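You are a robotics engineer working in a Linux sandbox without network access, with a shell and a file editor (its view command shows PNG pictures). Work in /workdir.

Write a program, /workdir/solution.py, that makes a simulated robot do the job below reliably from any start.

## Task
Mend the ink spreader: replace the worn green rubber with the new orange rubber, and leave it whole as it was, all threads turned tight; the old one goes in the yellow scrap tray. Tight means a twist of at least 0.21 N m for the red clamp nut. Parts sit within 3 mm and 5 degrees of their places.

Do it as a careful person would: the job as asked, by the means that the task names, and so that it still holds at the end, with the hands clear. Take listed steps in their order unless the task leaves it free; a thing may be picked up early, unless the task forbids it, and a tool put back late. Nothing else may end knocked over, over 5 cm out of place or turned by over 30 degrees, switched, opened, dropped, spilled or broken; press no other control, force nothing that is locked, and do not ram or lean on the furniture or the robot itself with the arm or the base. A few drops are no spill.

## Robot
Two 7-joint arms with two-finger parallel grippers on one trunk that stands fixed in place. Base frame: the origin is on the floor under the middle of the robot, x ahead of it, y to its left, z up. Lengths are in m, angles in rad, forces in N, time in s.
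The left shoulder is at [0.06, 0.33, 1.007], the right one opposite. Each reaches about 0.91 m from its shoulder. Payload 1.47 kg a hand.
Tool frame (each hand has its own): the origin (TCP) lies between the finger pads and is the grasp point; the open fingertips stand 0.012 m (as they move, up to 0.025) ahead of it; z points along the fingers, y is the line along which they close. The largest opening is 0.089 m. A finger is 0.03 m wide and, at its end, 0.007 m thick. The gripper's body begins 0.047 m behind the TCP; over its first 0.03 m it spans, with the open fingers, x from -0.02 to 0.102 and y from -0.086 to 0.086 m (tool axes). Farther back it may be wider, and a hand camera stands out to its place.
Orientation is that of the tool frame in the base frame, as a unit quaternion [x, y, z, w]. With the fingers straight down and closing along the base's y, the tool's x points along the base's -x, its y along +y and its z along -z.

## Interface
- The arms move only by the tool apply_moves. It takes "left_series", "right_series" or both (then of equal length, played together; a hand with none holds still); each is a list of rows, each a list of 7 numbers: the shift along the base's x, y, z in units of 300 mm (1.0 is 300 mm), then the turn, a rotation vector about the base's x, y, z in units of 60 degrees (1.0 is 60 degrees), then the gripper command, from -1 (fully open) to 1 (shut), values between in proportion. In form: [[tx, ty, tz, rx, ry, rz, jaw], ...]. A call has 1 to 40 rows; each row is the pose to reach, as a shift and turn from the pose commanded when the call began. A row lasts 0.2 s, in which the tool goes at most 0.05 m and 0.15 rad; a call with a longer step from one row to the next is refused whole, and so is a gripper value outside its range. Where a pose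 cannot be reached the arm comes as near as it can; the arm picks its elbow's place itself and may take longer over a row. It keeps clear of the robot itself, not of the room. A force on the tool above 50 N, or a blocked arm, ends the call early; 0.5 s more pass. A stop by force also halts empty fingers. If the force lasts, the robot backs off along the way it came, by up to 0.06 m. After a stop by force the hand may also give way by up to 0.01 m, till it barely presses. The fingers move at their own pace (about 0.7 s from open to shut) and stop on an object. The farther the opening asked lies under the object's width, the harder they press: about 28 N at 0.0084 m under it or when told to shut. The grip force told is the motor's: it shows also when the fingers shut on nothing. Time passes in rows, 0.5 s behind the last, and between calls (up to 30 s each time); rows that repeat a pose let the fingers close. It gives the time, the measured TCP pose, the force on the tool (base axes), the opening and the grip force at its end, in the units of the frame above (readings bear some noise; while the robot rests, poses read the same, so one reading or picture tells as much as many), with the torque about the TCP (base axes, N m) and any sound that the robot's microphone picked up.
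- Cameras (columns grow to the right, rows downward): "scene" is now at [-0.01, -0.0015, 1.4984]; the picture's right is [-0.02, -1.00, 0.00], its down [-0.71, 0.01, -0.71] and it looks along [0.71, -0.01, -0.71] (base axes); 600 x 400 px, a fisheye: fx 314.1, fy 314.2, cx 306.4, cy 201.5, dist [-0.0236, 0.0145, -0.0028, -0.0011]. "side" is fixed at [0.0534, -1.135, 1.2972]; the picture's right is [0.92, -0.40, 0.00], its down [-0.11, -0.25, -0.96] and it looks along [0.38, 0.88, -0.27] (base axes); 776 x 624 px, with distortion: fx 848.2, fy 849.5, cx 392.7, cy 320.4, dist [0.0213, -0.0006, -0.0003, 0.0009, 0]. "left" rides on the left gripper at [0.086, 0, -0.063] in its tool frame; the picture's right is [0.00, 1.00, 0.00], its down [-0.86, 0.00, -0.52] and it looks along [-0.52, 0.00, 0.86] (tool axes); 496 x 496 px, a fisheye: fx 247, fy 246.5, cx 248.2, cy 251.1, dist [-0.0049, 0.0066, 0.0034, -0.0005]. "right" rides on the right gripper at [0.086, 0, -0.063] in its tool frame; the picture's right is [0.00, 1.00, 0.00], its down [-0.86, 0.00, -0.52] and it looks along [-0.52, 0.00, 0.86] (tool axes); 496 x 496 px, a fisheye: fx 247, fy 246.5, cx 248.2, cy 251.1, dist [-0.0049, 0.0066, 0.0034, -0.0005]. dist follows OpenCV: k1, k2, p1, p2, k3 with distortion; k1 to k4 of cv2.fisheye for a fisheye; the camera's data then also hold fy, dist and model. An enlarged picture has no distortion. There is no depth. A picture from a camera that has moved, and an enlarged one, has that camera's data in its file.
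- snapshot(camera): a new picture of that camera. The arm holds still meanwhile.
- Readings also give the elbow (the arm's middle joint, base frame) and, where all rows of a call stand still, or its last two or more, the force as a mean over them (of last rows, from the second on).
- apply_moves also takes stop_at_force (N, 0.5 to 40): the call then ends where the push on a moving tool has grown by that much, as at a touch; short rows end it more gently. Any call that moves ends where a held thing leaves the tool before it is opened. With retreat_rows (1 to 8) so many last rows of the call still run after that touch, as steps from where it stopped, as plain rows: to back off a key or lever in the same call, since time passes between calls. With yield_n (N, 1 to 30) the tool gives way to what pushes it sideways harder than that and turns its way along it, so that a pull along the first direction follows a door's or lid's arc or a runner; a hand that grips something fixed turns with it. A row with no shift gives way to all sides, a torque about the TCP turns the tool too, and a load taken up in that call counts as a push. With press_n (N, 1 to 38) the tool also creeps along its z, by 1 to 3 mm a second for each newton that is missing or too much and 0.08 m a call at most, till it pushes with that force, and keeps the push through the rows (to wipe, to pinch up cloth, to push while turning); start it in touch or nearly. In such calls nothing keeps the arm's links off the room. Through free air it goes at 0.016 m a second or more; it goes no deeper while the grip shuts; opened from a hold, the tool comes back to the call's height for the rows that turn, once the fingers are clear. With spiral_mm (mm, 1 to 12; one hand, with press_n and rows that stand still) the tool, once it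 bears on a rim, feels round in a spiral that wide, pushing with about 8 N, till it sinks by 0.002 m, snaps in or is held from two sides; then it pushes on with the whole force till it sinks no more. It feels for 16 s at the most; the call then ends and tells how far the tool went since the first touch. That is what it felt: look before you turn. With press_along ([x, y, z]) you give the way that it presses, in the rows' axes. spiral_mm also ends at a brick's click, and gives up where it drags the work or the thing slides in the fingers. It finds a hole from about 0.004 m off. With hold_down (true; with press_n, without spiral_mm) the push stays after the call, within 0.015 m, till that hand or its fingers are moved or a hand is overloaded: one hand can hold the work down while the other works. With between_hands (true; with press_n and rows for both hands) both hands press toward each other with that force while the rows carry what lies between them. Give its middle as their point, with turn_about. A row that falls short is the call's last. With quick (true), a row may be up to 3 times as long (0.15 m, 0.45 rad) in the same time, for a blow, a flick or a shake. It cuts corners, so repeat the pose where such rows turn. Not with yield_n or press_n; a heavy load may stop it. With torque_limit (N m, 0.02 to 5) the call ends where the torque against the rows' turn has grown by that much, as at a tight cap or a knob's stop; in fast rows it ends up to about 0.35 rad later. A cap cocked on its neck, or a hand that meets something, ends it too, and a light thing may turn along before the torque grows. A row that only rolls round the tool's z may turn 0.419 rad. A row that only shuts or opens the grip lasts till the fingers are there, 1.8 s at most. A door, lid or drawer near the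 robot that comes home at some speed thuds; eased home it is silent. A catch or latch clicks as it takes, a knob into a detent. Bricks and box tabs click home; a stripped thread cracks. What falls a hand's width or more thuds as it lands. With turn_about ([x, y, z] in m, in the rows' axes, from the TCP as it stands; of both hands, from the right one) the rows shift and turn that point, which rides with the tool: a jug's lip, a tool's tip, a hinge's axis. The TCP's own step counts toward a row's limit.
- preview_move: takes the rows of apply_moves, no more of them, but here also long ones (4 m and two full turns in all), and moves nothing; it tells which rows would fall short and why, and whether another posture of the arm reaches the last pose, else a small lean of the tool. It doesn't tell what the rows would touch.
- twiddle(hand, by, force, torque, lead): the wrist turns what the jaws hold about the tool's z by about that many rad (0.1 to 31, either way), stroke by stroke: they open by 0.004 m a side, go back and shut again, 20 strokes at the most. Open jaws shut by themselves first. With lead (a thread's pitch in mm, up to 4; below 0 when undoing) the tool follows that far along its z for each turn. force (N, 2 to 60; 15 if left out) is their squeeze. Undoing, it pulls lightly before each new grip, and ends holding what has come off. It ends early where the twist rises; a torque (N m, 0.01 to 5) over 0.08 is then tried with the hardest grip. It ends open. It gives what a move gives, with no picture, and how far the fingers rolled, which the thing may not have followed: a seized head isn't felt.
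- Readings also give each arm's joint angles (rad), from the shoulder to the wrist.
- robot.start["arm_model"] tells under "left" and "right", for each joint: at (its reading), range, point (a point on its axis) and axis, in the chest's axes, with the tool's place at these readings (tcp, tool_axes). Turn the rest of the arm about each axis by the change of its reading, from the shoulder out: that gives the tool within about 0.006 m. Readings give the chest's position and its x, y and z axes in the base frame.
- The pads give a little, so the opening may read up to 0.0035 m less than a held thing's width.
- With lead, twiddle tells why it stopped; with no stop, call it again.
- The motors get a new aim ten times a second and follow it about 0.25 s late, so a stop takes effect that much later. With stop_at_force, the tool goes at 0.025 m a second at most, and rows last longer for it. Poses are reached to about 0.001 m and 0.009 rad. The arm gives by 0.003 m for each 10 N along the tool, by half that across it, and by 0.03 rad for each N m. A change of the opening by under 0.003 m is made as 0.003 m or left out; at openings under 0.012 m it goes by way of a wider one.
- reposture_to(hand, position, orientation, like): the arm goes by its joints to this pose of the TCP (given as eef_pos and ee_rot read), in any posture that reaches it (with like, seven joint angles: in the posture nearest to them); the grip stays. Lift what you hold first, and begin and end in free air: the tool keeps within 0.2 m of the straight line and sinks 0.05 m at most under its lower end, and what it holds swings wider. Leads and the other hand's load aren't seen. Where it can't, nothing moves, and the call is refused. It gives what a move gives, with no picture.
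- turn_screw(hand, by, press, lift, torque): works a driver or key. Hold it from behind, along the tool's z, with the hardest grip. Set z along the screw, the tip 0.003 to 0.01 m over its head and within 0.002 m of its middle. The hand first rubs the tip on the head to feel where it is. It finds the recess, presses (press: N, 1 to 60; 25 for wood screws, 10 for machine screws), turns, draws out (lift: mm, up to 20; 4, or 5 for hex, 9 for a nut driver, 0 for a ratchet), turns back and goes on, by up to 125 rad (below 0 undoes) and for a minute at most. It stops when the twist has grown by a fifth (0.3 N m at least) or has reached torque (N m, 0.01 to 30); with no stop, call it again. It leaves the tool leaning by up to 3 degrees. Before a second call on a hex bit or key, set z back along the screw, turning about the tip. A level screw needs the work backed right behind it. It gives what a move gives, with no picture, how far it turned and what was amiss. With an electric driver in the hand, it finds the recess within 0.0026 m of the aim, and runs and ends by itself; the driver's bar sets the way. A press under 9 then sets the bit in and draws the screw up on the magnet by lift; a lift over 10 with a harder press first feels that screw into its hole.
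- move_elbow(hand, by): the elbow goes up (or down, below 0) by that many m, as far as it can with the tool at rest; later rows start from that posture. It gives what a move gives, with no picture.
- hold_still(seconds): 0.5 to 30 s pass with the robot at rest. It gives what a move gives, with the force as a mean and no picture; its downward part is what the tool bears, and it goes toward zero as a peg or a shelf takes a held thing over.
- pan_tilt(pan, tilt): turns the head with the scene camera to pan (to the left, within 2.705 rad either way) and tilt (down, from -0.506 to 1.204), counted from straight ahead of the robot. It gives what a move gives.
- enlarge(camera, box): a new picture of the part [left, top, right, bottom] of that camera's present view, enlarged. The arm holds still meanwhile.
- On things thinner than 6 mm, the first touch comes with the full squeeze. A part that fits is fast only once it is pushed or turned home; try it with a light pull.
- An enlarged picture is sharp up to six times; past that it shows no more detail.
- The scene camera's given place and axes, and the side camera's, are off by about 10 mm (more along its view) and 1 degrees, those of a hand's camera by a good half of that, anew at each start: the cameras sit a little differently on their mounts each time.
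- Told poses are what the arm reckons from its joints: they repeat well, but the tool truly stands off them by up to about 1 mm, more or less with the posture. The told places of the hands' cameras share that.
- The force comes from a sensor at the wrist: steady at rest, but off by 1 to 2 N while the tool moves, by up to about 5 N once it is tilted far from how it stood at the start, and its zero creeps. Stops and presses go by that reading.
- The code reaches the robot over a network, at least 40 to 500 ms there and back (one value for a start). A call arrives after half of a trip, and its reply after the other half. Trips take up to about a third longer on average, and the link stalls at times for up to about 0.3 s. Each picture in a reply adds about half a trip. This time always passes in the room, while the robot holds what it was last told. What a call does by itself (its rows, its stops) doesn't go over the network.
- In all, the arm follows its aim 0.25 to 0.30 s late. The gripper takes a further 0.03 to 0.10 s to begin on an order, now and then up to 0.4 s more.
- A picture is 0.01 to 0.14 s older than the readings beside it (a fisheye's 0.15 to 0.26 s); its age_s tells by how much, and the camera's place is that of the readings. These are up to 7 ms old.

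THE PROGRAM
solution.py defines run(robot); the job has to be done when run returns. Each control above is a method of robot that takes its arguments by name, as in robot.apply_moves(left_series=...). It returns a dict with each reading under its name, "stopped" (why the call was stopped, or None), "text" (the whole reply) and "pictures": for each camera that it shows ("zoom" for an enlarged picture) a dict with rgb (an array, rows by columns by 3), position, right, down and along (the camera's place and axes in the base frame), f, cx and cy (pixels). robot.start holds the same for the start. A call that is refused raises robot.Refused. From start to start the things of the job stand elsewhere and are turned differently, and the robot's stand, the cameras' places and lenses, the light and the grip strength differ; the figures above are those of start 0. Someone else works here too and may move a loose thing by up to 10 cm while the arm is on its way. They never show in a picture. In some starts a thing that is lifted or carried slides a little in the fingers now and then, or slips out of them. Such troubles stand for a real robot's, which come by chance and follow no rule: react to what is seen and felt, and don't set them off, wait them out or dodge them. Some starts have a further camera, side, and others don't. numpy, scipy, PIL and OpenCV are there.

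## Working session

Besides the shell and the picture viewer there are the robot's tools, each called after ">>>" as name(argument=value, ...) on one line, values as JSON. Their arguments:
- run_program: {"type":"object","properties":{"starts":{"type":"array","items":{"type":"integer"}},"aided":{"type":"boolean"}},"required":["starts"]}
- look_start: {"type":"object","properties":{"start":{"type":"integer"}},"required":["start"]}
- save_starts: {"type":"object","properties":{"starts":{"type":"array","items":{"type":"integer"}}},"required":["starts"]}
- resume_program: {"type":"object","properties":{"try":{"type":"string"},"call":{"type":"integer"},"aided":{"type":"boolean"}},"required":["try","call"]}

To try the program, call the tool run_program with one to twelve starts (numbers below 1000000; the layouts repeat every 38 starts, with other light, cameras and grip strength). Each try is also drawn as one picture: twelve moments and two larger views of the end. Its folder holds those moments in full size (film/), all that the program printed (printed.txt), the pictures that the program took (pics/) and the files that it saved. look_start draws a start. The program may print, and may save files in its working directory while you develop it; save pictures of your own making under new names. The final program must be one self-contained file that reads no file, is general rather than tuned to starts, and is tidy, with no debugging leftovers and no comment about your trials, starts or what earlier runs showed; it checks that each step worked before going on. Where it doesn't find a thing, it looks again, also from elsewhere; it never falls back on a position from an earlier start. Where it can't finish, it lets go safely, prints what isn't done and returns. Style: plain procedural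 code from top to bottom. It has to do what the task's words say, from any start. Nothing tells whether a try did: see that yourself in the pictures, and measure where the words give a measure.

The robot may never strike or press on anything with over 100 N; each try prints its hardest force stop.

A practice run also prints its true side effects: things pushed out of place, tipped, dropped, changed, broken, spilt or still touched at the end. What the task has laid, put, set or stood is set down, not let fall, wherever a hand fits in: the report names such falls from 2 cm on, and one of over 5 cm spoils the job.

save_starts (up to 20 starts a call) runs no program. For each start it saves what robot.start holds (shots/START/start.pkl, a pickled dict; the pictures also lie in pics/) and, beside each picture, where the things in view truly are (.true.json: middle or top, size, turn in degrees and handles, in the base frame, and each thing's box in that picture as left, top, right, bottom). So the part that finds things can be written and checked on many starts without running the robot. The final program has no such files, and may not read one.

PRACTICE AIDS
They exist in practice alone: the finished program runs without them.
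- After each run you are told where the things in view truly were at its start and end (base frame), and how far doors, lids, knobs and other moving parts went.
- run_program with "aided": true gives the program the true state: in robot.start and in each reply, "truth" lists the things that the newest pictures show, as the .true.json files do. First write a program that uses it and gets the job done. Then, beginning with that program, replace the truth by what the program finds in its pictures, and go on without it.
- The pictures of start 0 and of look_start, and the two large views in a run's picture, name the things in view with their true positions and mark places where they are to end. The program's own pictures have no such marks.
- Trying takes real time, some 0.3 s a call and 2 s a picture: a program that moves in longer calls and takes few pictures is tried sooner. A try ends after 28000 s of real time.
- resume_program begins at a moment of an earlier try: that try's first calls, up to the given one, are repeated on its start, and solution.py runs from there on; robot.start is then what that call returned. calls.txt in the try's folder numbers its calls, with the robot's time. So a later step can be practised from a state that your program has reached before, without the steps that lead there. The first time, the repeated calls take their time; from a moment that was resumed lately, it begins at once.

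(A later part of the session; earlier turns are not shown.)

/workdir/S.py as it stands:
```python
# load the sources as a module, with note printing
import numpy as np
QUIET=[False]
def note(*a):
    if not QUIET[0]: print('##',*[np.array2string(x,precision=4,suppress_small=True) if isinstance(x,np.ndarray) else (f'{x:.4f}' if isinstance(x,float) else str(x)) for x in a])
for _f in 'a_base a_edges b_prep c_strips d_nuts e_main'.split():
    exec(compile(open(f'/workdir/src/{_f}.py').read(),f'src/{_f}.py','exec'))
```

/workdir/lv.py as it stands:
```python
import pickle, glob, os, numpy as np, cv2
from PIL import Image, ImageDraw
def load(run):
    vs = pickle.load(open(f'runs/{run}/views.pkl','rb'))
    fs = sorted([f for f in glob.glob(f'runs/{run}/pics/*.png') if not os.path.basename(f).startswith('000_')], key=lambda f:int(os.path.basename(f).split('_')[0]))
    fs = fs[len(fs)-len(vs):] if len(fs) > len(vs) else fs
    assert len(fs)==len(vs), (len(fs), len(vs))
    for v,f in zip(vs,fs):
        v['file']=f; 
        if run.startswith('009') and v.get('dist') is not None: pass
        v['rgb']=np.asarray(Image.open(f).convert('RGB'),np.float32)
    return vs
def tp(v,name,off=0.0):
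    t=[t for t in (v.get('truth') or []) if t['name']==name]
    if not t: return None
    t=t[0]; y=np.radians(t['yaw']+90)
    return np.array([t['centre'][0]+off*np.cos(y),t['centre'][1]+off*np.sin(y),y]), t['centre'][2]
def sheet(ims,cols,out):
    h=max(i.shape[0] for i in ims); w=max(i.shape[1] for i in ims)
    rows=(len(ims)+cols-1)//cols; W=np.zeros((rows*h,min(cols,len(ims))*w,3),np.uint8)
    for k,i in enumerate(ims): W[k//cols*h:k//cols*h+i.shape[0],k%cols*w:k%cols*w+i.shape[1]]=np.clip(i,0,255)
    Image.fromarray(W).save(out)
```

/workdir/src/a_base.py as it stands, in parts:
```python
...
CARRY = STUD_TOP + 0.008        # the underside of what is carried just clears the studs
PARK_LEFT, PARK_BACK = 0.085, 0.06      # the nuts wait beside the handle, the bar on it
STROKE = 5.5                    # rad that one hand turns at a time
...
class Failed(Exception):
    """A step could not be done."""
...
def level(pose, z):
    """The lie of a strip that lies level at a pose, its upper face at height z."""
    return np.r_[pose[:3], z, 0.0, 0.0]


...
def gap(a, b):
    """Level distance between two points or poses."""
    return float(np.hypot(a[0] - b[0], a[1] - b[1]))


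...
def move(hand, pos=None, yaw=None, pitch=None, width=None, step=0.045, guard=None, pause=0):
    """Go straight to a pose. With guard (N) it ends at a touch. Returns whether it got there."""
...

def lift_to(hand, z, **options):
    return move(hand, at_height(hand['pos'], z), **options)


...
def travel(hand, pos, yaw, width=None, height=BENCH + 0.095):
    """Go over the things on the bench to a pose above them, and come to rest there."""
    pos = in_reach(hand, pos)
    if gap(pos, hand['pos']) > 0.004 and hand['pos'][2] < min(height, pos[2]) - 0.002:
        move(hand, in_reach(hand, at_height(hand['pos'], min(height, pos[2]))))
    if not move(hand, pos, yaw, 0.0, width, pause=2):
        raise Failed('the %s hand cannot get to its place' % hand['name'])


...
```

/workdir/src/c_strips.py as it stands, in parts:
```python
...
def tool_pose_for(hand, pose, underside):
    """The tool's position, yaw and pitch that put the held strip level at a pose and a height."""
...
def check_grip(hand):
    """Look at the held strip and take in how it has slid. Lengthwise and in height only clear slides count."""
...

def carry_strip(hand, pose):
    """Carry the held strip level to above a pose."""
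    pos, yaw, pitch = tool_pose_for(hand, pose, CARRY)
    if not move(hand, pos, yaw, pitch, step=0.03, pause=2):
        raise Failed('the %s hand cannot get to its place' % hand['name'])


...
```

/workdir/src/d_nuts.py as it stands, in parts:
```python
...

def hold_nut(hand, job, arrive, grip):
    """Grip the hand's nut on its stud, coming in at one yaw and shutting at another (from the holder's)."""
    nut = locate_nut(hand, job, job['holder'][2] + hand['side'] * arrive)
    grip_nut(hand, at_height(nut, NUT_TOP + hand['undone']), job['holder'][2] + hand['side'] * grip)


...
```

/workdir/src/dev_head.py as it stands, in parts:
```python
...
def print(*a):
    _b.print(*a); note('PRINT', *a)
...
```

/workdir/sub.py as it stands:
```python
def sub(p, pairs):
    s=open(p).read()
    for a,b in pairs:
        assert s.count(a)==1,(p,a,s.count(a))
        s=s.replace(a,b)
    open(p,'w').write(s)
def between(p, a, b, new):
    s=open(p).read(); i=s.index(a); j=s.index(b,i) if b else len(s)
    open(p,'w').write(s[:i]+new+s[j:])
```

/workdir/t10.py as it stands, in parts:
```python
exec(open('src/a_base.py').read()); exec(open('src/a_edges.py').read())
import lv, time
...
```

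```bash
cd /workdir; ls runs/024_start785 runs/033_start825; for r in runs/02[024]_*; do if grep -q Trouble $r/printed.txt; then echo $r; cat $r/printed.txt; fi; done; grep -ril "fell\|fall" runs/0[23]*/*.txt runs/0[23]*/*.json 2>/dev/null | head
```

```text
runs/024_start785:
calls.txt
film
film.png
log.txt
pics
printed.txt
solution.py
state00.pkl
state01.pkl
state02.pkl
state03.pkl
state04.pkl
state05.pkl
state06.pkl
state07.pkl
state08.pkl
views.pkl

runs/033_start825:
calls.txt
film
film.png
log.txt
pics
printed.txt
solution.py
state00.pkl
state01.pkl
state02.pkl
state03.pkl
state04.pkl
state05.pkl
state06.pkl
state07.pkl
state08.pkl
state09.pkl
state10.pkl
views.pkl
runs/020_start761
Trouble: the right hand cannot get to its place.
Trouble: the right hand cannot get to its place.
Trouble: the clamp bar was not gripped.
Trouble: the clamp bar was not gripped.
Trouble: the clamp bar does not sit in the fingers as it should.
Not done: take the clamp bar off; put the worn rubber in the scrap tray; put the new rubber on; put the clamp bar on; put the left nut on; put the right nut on; tighten the nuts; slide the spreader back; see that the spreader is whole.
runs/020_start770
Trouble: the left nut does not go over its stud.
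The left nut resists with 0.35 N m.
The right nut resists with 0.33 N m.
The left nut resists with 0.37 N m.
The spreader is mended.
runs/020_start792
Trouble: a stud is not to be seen.
The left nut resists with 0.35 N m.
The right nut resists with 0.36 N m.
The left nut resists with 0.34 N m.
The spreader is mended.
runs/022_start761
Trouble: the right hand cannot get to its place.
The left nut resists with 0.38 N m.
The right nut resists with 0.35 N m.
The left nut resists with 0.34 N m.
The spreader is mended.
runs/022_start762
Trouble: the right nut does not go over its stud.
The left nut resists with 0.41 N m.
The right nut resists with 0.41 N m.
The left nut resists with 0.34 N m.
The spreader is mended.
runs/022_start769
Trouble: the clamp bar slipped from the fingers.
Trouble: the clamp bar slipped from the fingers.
Trouble: the clamp bar slipped from the fingers.
The left nut resists with 0.34 N m.
The right nut resists with 0.38 N m.
The left nut resists with 0.42 N m.
The spreader is mended.
runs/022_start771
Trouble: the left nut cannot be gripped.
Trouble: the left nut cannot be gripped.
Trouble: the left nut cannot be gripped.
Trouble: the left nut cannot be gripped.
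Trouble: the left nut cannot be gripped.
Not done: put the left nut on; put the right nut on; tighten the nuts; slide the spreader back; see that the spreader is whole.
runs/024_start785
Trouble: the clamp bar slipped from the fingers.
Trouble: something is in the way of the fingers at the clamp bar.
Trouble: something is in the way of the fingers at the clamp bar.
Trouble: something is in the way of the fingers at the clamp bar.
Trouble: something is in the way of the fingers at the clamp bar.
Trouble: something is in the way of the fingers at the clamp bar.
Trouble: something is in the way of the fingers at the clamp bar.
Trouble: something is in the way of the fingers at the clamp bar.
Not done: take the clamp bar off; put the worn rubber in the scrap tray; put the new rubber on; put the clamp bar on; put the left nut on; put the right nut on; tighten the nuts; slide the spreader back; see that the spreader is whole.
runs/024_start796
Trouble: the clamp bar slipped from the fingers.
The left nut resists with 0.42 N m.
The right nut resists with 0.40 N m.
The left nut resists with 0.37 N m.
The spreader is mended.
```

```bash
cd /workdir; grep -n 'truth\|## ' runs/033_start825/log.txt | sed -n '/put the new rubber on/,$p' | cut -c1-220 | head -70
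```

```text
401:## STEP put the new rubber on 303 535.0000
405:## stock [ 0.664   0.271  -0.0873  0.875   0.      0.    ] 0.8900
408:## holder [0.6273 0.0034 0.0349] 0.8581 [0.6275 0.004  0.0243] [1.     0.9861 1.     1.     0.2917 0.375 ]
411:## see the new rubber 0.8916 [ 0.664   0.2721 -0.0793  0.875   0.      0.    ] [1.     1.     0.9167 1.     1.     1.    ]
417:      truth: new [0.656, 0.272, 0.87] -94/0; board [0.656, 0.272, 0.858] -94/0
418:## grip [-1.1088  0.1893  0.1922  0.8581  0.8504  0.0831] [0.7222 0.6806 0.9722    nan 1.        nan]
422:## PRINT Trouble: the new rubber slipped from the fingers.
429:      truth: new [0.656, 0.275, 0.87] -94/0
430:## holder [0.6275 0.004  0.0349] 0.8573 [0.6275 0.0037 0.0257] [1.     0.9861 1.     1.     0.25   0.375 ]
433:## see the new rubber 0.8990 [ 0.6645  0.2743 -0.0815  0.875   0.0007 -0.    ] [1. 1. 1. 1. 1. 1.]
439:## grip [-0.1066 -0.1956 -0.4714  0.1073  2.8683  0.0746] [0.7361 0.6806 1.        nan 1.        nan]
445:      truth: new [0.656, 0.275, 0.899] -94/0
446:## grip [-0.3381  0.2577 -0.5306 -0.1314  3.5248  0.0761] [0.7361 0.7083 1.        nan 1.        nan]
450:      truth: holder [0.662, -0.094, 0.868] -14/0; new [0.577, 0.002, 0.895] -89/3; bar [0.668, -0.07, 0.876] -17/0; nut [0.724, -0.113, 0.856] -58/0; old [0.671, -0.313, 0.858] 88/180; tray [0.672, -0.313, 0.862] -92
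452:## stud [-2.1  1.6  0. ] 0.1307
453:## PRINT Trouble: a stud is not to be seen.
458:## touch 0.0065
465:      truth: new [0.656, 0.272, 0.87] -95/0
466:## holder [ 0.659  -0.0713  1.2915] 0.6001 [ 0.6565 -0.0701  1.2812] [1.     1.     1.     0.1389 0.4167 0.25  ]
469:## holder [ 0.652  -0.1301  1.2915] 0.8336 [ 0.6525 -0.1298  1.3136] [0.9167 0.6667 1.     1.     0.7917 0.375 ]
472:## holder [ 0.6525 -0.1298  1.3265] 0.7693 [ 0.6541 -0.1301  1.3119] [0.9444 0.9028 1.        nan 0.3333 0.7083]
475:## see the new rubber 0.8923 [ 0.6644  0.2711 -0.089   0.8749  0.0001 -0.0001] [1. 1. 1. 1. 1. 1.]
481:      truth: new [0.656, 0.272, 0.871] -95/0
482:## grip [ 0.1711 -0.1639 -0.2664  0.3127  3.3298  0.0721] [0.7361 0.6944 0.9444    nan 1.        nan]
488:      truth: new [0.657, 0.273, 0.884] -95/7
489:## grip [  0.3838  -2.7469 -21.2206   0.8809   0.0007  -0.0563] [0.2639 0.6111 0.3056    nan 0.6667    nan]
490:## PRINT Trouble: the new rubber does not sit square in the fingers.
498:      truth: new [0.656, 0.274, 0.87] -95/0
499:## holder [ 0.6526 -0.1301  1.3265] 0.7568 [ 0.6534 -0.1296  1.3144] [0.9306 0.9306 1.        nan 0.625  0.4167]
502:## see the new rubber 0.8909 [ 0.6649  0.273  -0.0858  0.875   0.0018 -0.0001] [1.     1.     0.8611 1.     0.9583 0.8333]
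508:      truth: new [0.656, 0.273, 0.871] -95/0
509:## grip [-0.3507 -0.1691 -0.5335  0.1497  1.428   0.0742] [0.7222 0.6528 1.        nan 1.        nan]
515:      truth: new [0.657, 0.274, 0.899] -95/0
516:## grip [-0.2728 -0.4199 -0.4399 -0.0128  0.462   0.0548] [0.7222 0.6806 1.        nan 1.        nan]
519:## PRINT Trouble: the left hand cannot get to its place.
524:## touch 0.0039
532:## holder [ 0.6534 -0.1296  1.3265] 0.7651 [ 0.6537 -0.1296  1.3124] [0.9444 0.8889 1.        nan 0.4167 0.625 ]
535:## see the new rubber 0.8907 [ 0.6644  0.2713 -0.0911  0.8751  0.0005 -0.    ] [0.9861 1.     1.     1.     1.     0.9583]
541:## grip [-0.9205 -0.2145  1.7963  0.3115 -0.5694 -0.0319] [0.7361 0.6667 1.        nan 1.        nan]
547:      truth: new [0.655, 0.272, 0.899] -95/0
548:## grip [-0.5984 -0.3269  1.3754 -0.168  -0.4129 -0.0368] [0.7361 0.6667 1.        nan 1.        nan]
551:## PRINT Trouble: the new rubber slipped from the fingers.
558:      truth: new [0.659, 0.179, 0.87] -84/1; nut [0.68, 0.081, 0.857] 167/0
559:## holder [ 0.6522 -0.1296  1.2915] 0.7644 [ 0.6541 -0.1299  1.3133] [0.9444 0.9306 1.        nan 0.3333 0.6667]
562:## see the new rubber 0.8645 [0.6672 0.1793 0.1088 0.8751 0.0179 0.    ] [1.     0.9861 0.8889 1.     0.7083 1.    ]
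565:## see the new rubber 0.8912 [0.6672 0.1799 0.1088 0.8743 0.0171 0.    ] [1.     1.     1.     1.     1.     0.9167]
571:      truth: new [0.658, 0.178, 0.87] -84/1; nut [0.68, 0.081, 0.856] 167/0
572:## grip [-0.7195 -0.5367 -4.5043  0.1787  3.7931  0.049 ] [0.7361 0.6667 1.        nan 1.        nan]
578:      truth: new [0.658, 0.179, 0.901] -84/1
579:## grip [-1.0195 -0.2406 -1.8819  0.5721  2.3368 -0.0149] [0.7222 0.6111 0.9722    nan 1.        nan]
583:      truth: new [0.64, -0.176, 0.899] -15/0
585:## stud [-1.7  0.5  0. ] 0.5016
587:## PRINT Trouble: the left hand cannot get to its place.
591:## touch 0.0000
598:      truth: new [0.656, 0.271, 0.87] -95/0
599:## holder [ 0.6526 -0.1299  1.3265] 0.7696 [ 0.6538 -0.1297  1.3131] [0.9444 0.875  1.        nan 0.4167 0.5417]
602:## see the new rubber 0.7054 [ 0.6648  0.271  -0.0845  0.8749 -0.0003 -0.0001] [1.     1.     0.9444 1.     1.     0.7083]
605:## see the new rubber 0.8963 [ 0.6647  0.2709 -0.0848  0.8749  0.0004 -0.    ] [1. 1. 1. 1. 1. 1.]
611:      truth: board [0.656, 0.272, 0.858] -95/0
612:## grip [-0.5084  0.0836 -1.3426  0.3797  0.0033 -0.0302] [0.7361 0.6667 0.9722    nan 1.        nan]
618:      truth: new [0.656, 0.272, 0.899] -95/0
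619:## grip [-0.5092 -0.0674 -3.2211  0.5667 -0.2603 -0.0419] [0.7361 0.6528 1.        nan 1.        nan]
622:## PRINT Trouble: the left hand cannot get to its place.
627:## touch 0.0033
634:## holder [ 0.6523 -0.1297  1.2915] 0.7695 [ 0.6522 -0.1296  1.3149] [0.9444 0.8472 1.        nan 0.625  0.3333]
637:## see the new rubber 0.8973 [ 0.664   0.2708 -0.0891  0.8748 -0.0007 -0.    ] [1. 1. 1. 1. 1. 1.]
643:## grip [-0.0454  0.2131 -2.205   0.2719  4.551   0.0612] [0.7361 0.6944 1.        nan 0.9583    nan]
649:      truth: new [0.656, 0.271, 0.9] -95/0
650:## grip [-0.1313  0.2108 -2.2233  0.2827  4.2668  0.0336] [0.7361 0.6944 1.        nan 0.9583    nan]
653:## PRINT Trouble: the left hand cannot get to its place.
```

```bash
cd /workdir; cat > t35.py <<'E'
import glob,re,numpy as np
for f in sorted(glob.glob('runs/0[23][0-9]_*/log.txt')):
    run=f.split('/')[1]
    if run[:3] not in('020','022','024','032','033'): continue
    step='';k=0
    for l in open(f):
        if l.startswith('## STEP'): step=l[8:30].strip();k=0
        m=re.match(r'## grip \[([^\]]*)\]',l)
        if m:
            v=np.array(m.group(1).split(),float);k+=1
            if len(v)>=5 and (abs(v[4])>20 or abs(v[0])>4.5 or abs(v[3])>3.5): print(run,step,k,v.round(1))
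E
python3 t35.py
```

```text
020_start763 take the clamp bar off 2 [  2.2  -0.6   3.8  -0.3 -46.1]
020_start764 put the new rubber on 3 [ 0.6 -0.  -1.8 -0.9 58.7]
020_start779 put the worn rubber in 3 [ -0.2   0.1  -1.2  -3.1 -35.6]
020_start792 put the worn rubber in 3 [  1.7   0.2  -1.5  -2.6 -57.2]
020_start792 put the clamp bar on 2 3 [-1.3  0.1 -1.2  0.9 49.5]
022_start762 put the worn rubber in 3 [  0.4   0.1  -3.3  -0.8 -69.8]
022_start765 put the worn rubber in 3 [ -0.3  -0.1  -5.8  -0.8 -34.6]
022_start766 put the clamp bar on 2 3 [ 1.1 -0.5 -2.  -1.7 21.5]
022_start772 put the worn rubber in 3 [ -0.6  -0.1   2.2  -1.  -33. ]
022_start775 put the worn rubber in 3 [  1.2  -0.2   4.2  -0.  -80.9]
022_start777 put the worn rubber in 3 [ -0.6  -0.    1.4  -0.8 -77.4]
022_start782 put the new rubber on 3 [-0.3 -0.2  3.9  0.1 68.6]
024_start783 put the new rubber on 3 [-0.7 -0.4 -0.7 -0.6 69.6]
032_start816 put the worn rubber in 3 [-4.8  1.2 -2.8 -3.5  9.7  0. ]
032_start816 put the worn rubber in 4 [-11.4   1.8   5.7  -6.9  41.3   0. ]
032_start816 put the worn rubber in 5 [-7.1  1.4  2.5 -4.4 16.8  0. ]
032_start816 put the worn rubber in 6 [-5.9  0.9 -1.2 -4.5 18.1  0.1]
032_start816 put the clamp bar on 3 4 [-2.5 -0.5  7.6  3.7 -1.8  0. ]
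032_start816 put the clamp bar on 3 5 [  4.7   0.    8.2  -4.5 -60.9  -0. ]
032_start817 put the worn rubber in 2 [ 1.000e-01  0.000e+00  4.900e+00 -5.900e+00 -1.093e+02  1.000e-01]
032_start820 put the new rubber on 5 [-0.8  0.1 -0.1  0.5 46.6  0. ]
033_start816 put the worn rubber in 4 [  0.9   0.3  -0.3  -0.7 -70.    0. ]
033_start816 put the new rubber on 3 [-0.7 -0.4 -0.3  0.2 70.6  0. ]
033_start816 put the clamp bar on 2 4 [-2.9 -0.4  1.1  3.9 -7.8  0. ]
033_start822 put the worn rubber in 3 [ 4.1  0.9 19.7  3.8 23.5  0. ]
033_start824 put the worn rubber in 3 [-1.1  0.5 -7.7  0.7 32.8 -0. ]
033_start830 put the worn rubber in 3 [-8.   4.3 15.1 -7.9 46.4 -0. ]
033_start831 put the worn rubber in 3 [  4.6  -0.4  17.6  -0.6 -78.9   0.1]
033_start831 put the worn rubber in 4 [  4.5  -0.8  13.3  -3.7 -56.6   0. ]
```

```bash
cd /workdir; cp -r src src_old3; python3 - <<'E'
from sub import *
sub('src/a_base.py',[("PARK_LEFT, PARK_BACK =","NOSE_UP = 0.06                  # rad; a carried strip's free end is raised, as it may droop on the way\nPARK_LEFT, PARK_BACK =")])
sub('src/c_strips.py',[('''    """Carry the held strip level to above a pose."""
    pos, yaw, pitch = tool_pose_for(hand, pose, CARRY)
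    if not move(hand, pos, yaw, pitch, step=0.03, pause=2):
        raise Failed('the %s hand cannot get to its place' % hand['name'])
''','''    """Carry the held strip to above a pose, look how it then sits in the fingers, and hold it level."""
    pos, yaw, pitch = tool_pose_for(hand, pose, CARRY)
    if gap(pos, hand['pos']) > 0.02:
        move(hand, pitch=pitch + np.copysign(NOSE_UP, hand['load']['left'] * hand['side']))
        arrive(hand, pos, yaw, hand['pitch'], step=0.03)
        check_grip(hand)
    arrive(hand, *tool_pose_for(hand, pose, CARRY), step=0.03)
'''),('''    carry_strip(hand, pose)
    check_grip(hand)
    carry_strip(hand, pose)
''','''    carry_strip(hand, pose)
''')])
sub('src/a_base.py',[('''    if not move(hand, pos, yaw, 0.0, width, pause=2):
        raise Failed('the %s hand cannot get to its place' % hand['name'])
''','''    arrive(hand, pos, yaw, 0.0, width=width)
'''),('''def lift_to(hand''','''def arrive(hand, pos, yaw, pitch, **options):
    """Go straight to a pose and come to rest there."""
    if not move(hand, pos, yaw, pitch, pause=2, **options):
        raise Failed('the %s hand cannot get to its place' % hand['name'])


def lift_to(hand''')])
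sub('src/d_nuts.py',[("def hold_nut(hand, job, arrive, grip):","def hold_nut(hand, job, coming, gripping):"),("hand['side'] * arrive)","hand['side'] * coming)"),("hand['side'] * grip)","hand['side'] * gripping)")])
E
python3 - <<'E'
import pickle,numpy as np,os
os.chdir('/workdir')
from lv import *
H=pickle.load(open('hover.pkl','rb'))
ims=[]
for n,o in enumerate(H):
    t=min(o['t']['tilt'],180-o['t']['tilt'])
    if t>20:
        h=o['holder']; c=np.array(o['t']['centre']); d=c[:2]-h[:2]
        back=d@[np.cos(h[2]),np.sin(h[2])]; left=d@[-np.sin(h[2]),np.cos(h[2])]
        print(n,o['run'],o['i'],o['k'],o['t']['tilt'],'back %.3f left %.3f z %.3f'%(back,left,c[2]),'dyaw',round((o['t']['yaw']+90-np.degrees(h[2])+90)%180-90))
E
```

```text
83 026_start801 62 bar 90 back 0.009 left -0.004 z 0.880 dyaw 1
84 026_start801 63 bar 90 back 0.009 left -0.004 z 0.880 dyaw 1
108 026_start803 86 new 41 back 0.024 left -0.034 z 0.885 dyaw 0
109 026_start803 89 new 41 back 0.024 left -0.034 z 0.885 dyaw 0
110 026_start803 108 new 59 back 0.020 left -0.035 z 0.887 dyaw 0
111 026_start803 119 new 59 back 0.020 left -0.035 z 0.887 dyaw 0
129 026_start805 60 new 25 back 0.027 left 0.123 z 0.881 dyaw -9
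130 026_start805 61 new 25 back 0.027 left 0.123 z 0.881 dyaw -9
131 026_start805 69 new 23 back 0.031 left 0.119 z 0.880 dyaw -12
132 026_start805 78 new 24 back 0.028 left 0.118 z 0.880 dyaw -10
167 026_start809 68 bar 90 back 0.012 left -0.000 z 0.880 dyaw 0
168 026_start809 69 bar 90 back 0.012 left -0.000 z 0.880 dyaw 0
180 027_start801 1 bar 90 back 0.009 left -0.004 z 0.880 dyaw 1
202 031_start805 1 new 25 back 0.027 left 0.123 z 0.881 dyaw -9
270 032_start819 44 old 90 back -0.015 left -0.008 z 0.882 dyaw 0
271 032_start819 52 old 90 back -0.015 left -0.008 z 0.882 dyaw 0
289 032_start822 41 old 72 back -0.010 left -0.032 z 0.882 dyaw 0
290 032_start822 42 old 68 back -0.014 left -0.032 z 0.874 dyaw 0
291 032_start822 43 old 68 back -0.014 left -0.032 z 0.874 dyaw 0
310 033_start819 44 old 79 back -0.010 left -0.008 z 0.882 dyaw 0
317 033_start822 40 old 73 back -0.011 left -0.031 z 0.882 dyaw 1
337 033_start825 51 old 90 back -0.027 left -0.023 z 0.874 dyaw 1
369 033_start828 41 old 54 back -0.023 left -0.015 z 0.872 dyaw 3
370 033_start828 45 old 54 back -0.023 left -0.015 z 0.872 dyaw 3
383 033_start830 73 old 70 back -0.011 left -0.007 z 0.882 dyaw 0
384 033_start830 74 old 90 back -0.025 left -0.007 z 0.874 dyaw 0
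395 033_start831 38 old 75 back -0.010 left -0.012 z 0.882 dyaw 1
403 033_start832 38 old 53 back -0.021 left -0.006 z 0.872 dyaw 0
404 033_start832 40 old 53 back -0.021 left -0.006 z 0.872 dyaw 0
```

```bash
cd /workdir; cat > t36.py <<'E'
import pickle,numpy as np
from lv import *
import S
from S import *
H=pickle.load(open('hover.pkl','rb'))
ims=[]
for n in (369,370,403,404,108,110,290,395):
    o=H[n]; v=dict(o['view']); v['rgb']=np.asarray(Image.open(v['file']).convert('RGB'),np.float32)
    im=v['rgb'][60:400,40:456]
    ims.append(im)
sheet(ims,4,'viz/lean.png')
E
python3 t36.py; grep -n '## ' runs/033_start828/log.txt | sed -n '/worn rubber in/,$p' | cut -c1-200 | head -50
```

```text
259:## STEP put the worn rubber in the scrap tray 206 375.7000
264:## tray [ 0.572 -0.296 -0.   ] 0.8280
267:## tray [ 0.57  -0.296 -0.   ] 0.8409
270:## see the worn rubber 0.7546 [ 0.4961 -0.0184  0.1504  0.867  -0.0001  0.    ] [0.9028 0.875  1.     0.9444 0.375  0.8333]
277:## grip [ 0.6331 -0.4854  0.9482  0.828  -0.0574  0.1538] [0.6111 0.6806    nan 0.8889    nan 0.75  ]
284:## grip [-0.967  -0.3771  2.8066 -0.313   4.2505  0.0404] [0.5556 0.75      nan 1.        nan 0.9583]
286:## FUZZ drop the worn rubber 0.0458
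288:## PRINT Trouble: the worn rubber slipped from the fingers.
296:## tray [ 0.57  -0.296 -0.   ] 0.8314
299:## on edge 0.5995 [ 0.4925 -0.0382  0.1905  0.9067 -0.0012  0.    ] [0.6389 0.2083 0.3333 0.3889]
306:## see the worn rubber 0.6270 [ 0.4768 -0.0367  0.1932  0.8842  0.0046  1.0149] [0.9167 0.9861 0.5833 0.9167 0.7917 0.5833]
307:## see the worn rubber 0.6302 [ 0.4765 -0.0371  0.191   0.8848  0.0004  1.0148] [0.9028 1.     0.6111 0.9444 0.625  0.6667]
308:## see the worn rubber 0.6471 [ 0.4762 -0.0375  0.1904  0.8857 -0.0013  1.0172] [0.8889 0.9861 0.5278 0.9722 0.6667 0.75  ]
309:## see the worn rubber 0.6039 [ 0.4464 -0.0764  3.2102  0.9459  0.3459 -1.0208] [0.6111 0.8889 0.8611 0.8611 0.375  0.6667]
310:## see the worn rubber 0.5759 [ 0.4776 -0.0386  0.1852  0.8909 -0.0215  0.8914] [0.8889 0.6667 0.6389 0.9444 0.5833 0.5   ]
313:## on edge 0.6326 [ 0.4874 -0.0222  0.1895  0.906   0.      0.    ] [0.4583 0.1111    nan 0.3056]
320:## see the worn rubber 0.5825 [ 0.4759 -0.0384  0.187   0.8867 -0.013   1.0376] [0.8194 1.     0.6944 0.9444 0.7083 0.8333]
321:## see the worn rubber 0.5875 [ 0.4759 -0.0383  0.1873  0.8867 -0.0137  1.0386] [0.7639 0.9583 0.6944 0.9444 0.5833 0.875 ]
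322:## see the worn rubber 0.6430 [ 0.4772 -0.0361  0.1962  0.8829  0.0072  1.0233] [0.8056 0.9861 0.6667 0.9722 0.625  0.875 ]
323:## see the worn rubber 0.6054 [ 0.4461 -0.0775  3.2088  0.9483  0.3472 -0.9899] [0.5417 0.9028 0.6944 0.8333 0.5833 0.5417]
324:## see the worn rubber 0.5845 [ 0.4748 -0.0399  0.1802  0.8898 -0.0269  1.0507] [0.7639 0.9306 0.6667 0.9444 0.5417 0.75  ]
327:## on edge 0.6436 [0.4764 0.0379 0.1915 0.906  0.     0.    ] [0.6667 0.0139    nan 0.6667]
334:## see the worn rubber 0.5815 [ 0.4783 -0.0377  0.1854  0.8897 -0.0187  0.8659] [0.8056 0.6806 0.5    0.6944 0.7083 0.625 ]
335:## see the worn rubber 0.5836 [ 0.4807 -0.0377  0.1936  0.8945  0.0092  0.31  ] [0.8333 0.625  0.4444 0.6111 0.5833 0.6667]
336:## see the worn rubber 0.6441 [ 0.4746 -0.0398  0.1814  0.8899 -0.0238  1.0445] [0.8889 1.     0.5    0.8611 0.5833 0.75  ]
337:## see the worn rubber 0.5993 [ 0.4663 -0.0398  3.3332  0.8716 -0.0027 -1.0173] [0.9167 0.875  0.9444 0.5833 0.75   0.5417]
338:## see the worn rubber 0.5813 [ 0.4749 -0.0391  0.1862  0.8891 -0.0129  1.0333] [0.8472 0.9861 0.6944 0.9444 0.7083 0.7917]
341:## on edge 0.6443 [ 0.4865 -0.0187  0.1869  0.906   0.     -0.    ] [0.3889 0.1944    nan 0.    ]
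348:## see the worn rubber 0.5828 [ 0.4719 -0.0502  0.1376  0.9162 -0.1554  0.7945] [0.8889 0.5278 0.4167 0.6111 0.625  0.75  ]
349:## see the worn rubber 0.5785 [ 0.4784 -0.0416  0.1574  0.9004 -0.0926  0.6302] [0.8611 0.5556 0.4444 0.6667 0.3333 0.7083]
350:## see the worn rubber 0.6233 [ 0.4714 -0.03    3.3572  0.8553 -0.0541 -0.9622] [0.9167 0.8056 0.7222 0.8333 0.5    0.4583]
351:## see the worn rubber 0.6017 [ 0.4795 -0.0308  0.2048  0.8757  0.0258  0.9896] [0.8333 0.9722 0.7778 0.75   0.5    0.7083]
352:## see the worn rubber 0.5783 [ 0.4716 -0.0511  0.1343  0.9176 -0.1632  0.7901] [0.875  0.5417 0.4444 0.6389 0.4167 0.5833]
355:## on edge 0.6239 [ 0.4749  0.0471  0.191   0.906   0.     -0.    ] [0.6528 0.0556    nan 0.3889]
362:## see the worn rubber 0.6093 [ 0.4787 -0.0319  0.1974  0.878   0.0119  1.004 ] [0.7361 0.9444 0.6389 0.7222 0.5833 0.75  ]
363:## see the worn rubber 0.6029 [ 0.4788 -0.0319  0.2007  0.878   0.0168  0.9875] [0.9028 0.9722 0.75   0.6667 0.4583 0.875 ]
364:## see the worn rubber 0.6443 [ 0.4935 -0.0123  0.2669  0.8398  0.1628 -0.    ] [0.7222 0.8611 0.3056 0.6667 0.25   0.375 ]
365:## see the worn rubber 0.6059 [ 0.4793 -0.0312  0.2034  0.8767  0.0234  0.9858] [0.8611 0.9583 0.7778 0.75   0.5    0.7917]
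366:## see the worn rubber 0.5882 [ 0.4779 -0.0369  0.1802  0.889  -0.0354  0.8826] [0.875  0.4583 0.6944 0.5833 0.5417 0.5833]
367:## PRINT Trouble: the worn rubber cannot be measured.
371:## tray [ 0.57  -0.296 -0.   ] 0.8365
374:## on edge 0.6341 [ 0.4867 -0.0189  0.1881  0.906  -0.     -0.    ] [0.4306 0.1389    nan 0.8333]
381:## see the worn rubber 0.5916 [ 0.477  -0.0378  0.19    0.8848 -0.0026  1.0262] [0.8611 1.     0.6111 0.8889 0.75   0.7917]
382:## see the worn rubber 0.6000 [ 0.4482 -0.0747  3.2208  0.9429  0.3156 -0.9365] [0.4861 0.9028 0.8056 0.6111 0.3333 0.3333]
383:## see the worn rubber 0.6387 [ 0.4786 -0.0374  0.1754  0.8812 -0.0367  1.012 ] [0.8333 0.9444 0.3889 0.8056 0.4583 0.5833]
384:## see the worn rubber 0.6001 [ 0.4486 -0.0743  3.2225  0.9421  0.3119 -0.9116] [0.4861 0.8611 0.75   0.7778 0.4167 0.375 ]
385:## see the worn rubber 0.5968 [ 0.4766 -0.0413  0.177   0.8948 -0.0435  0.9145] [0.8472 0.6111 0.4722 0.75   0.625  0.5417]
388:## on edge 0.6247 [ 0.4873 -0.0225  0.1884  0.906   0.0001  0.    ] [0.4722 0.2083    nan 0.6667]
395:## see the worn rubber 0.6000 [ 0.4762 -0.0391  0.1854  0.8871 -0.0112  1.0341] [0.9167 0.9722 0.7222 0.9444 0.6667 0.75  ]
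398:## on edge 0.6373 [ 0.4876 -0.0221  0.1892  0.906   0.0001 -0.    ] [0.75   0.1944    nan 0.0556]
```

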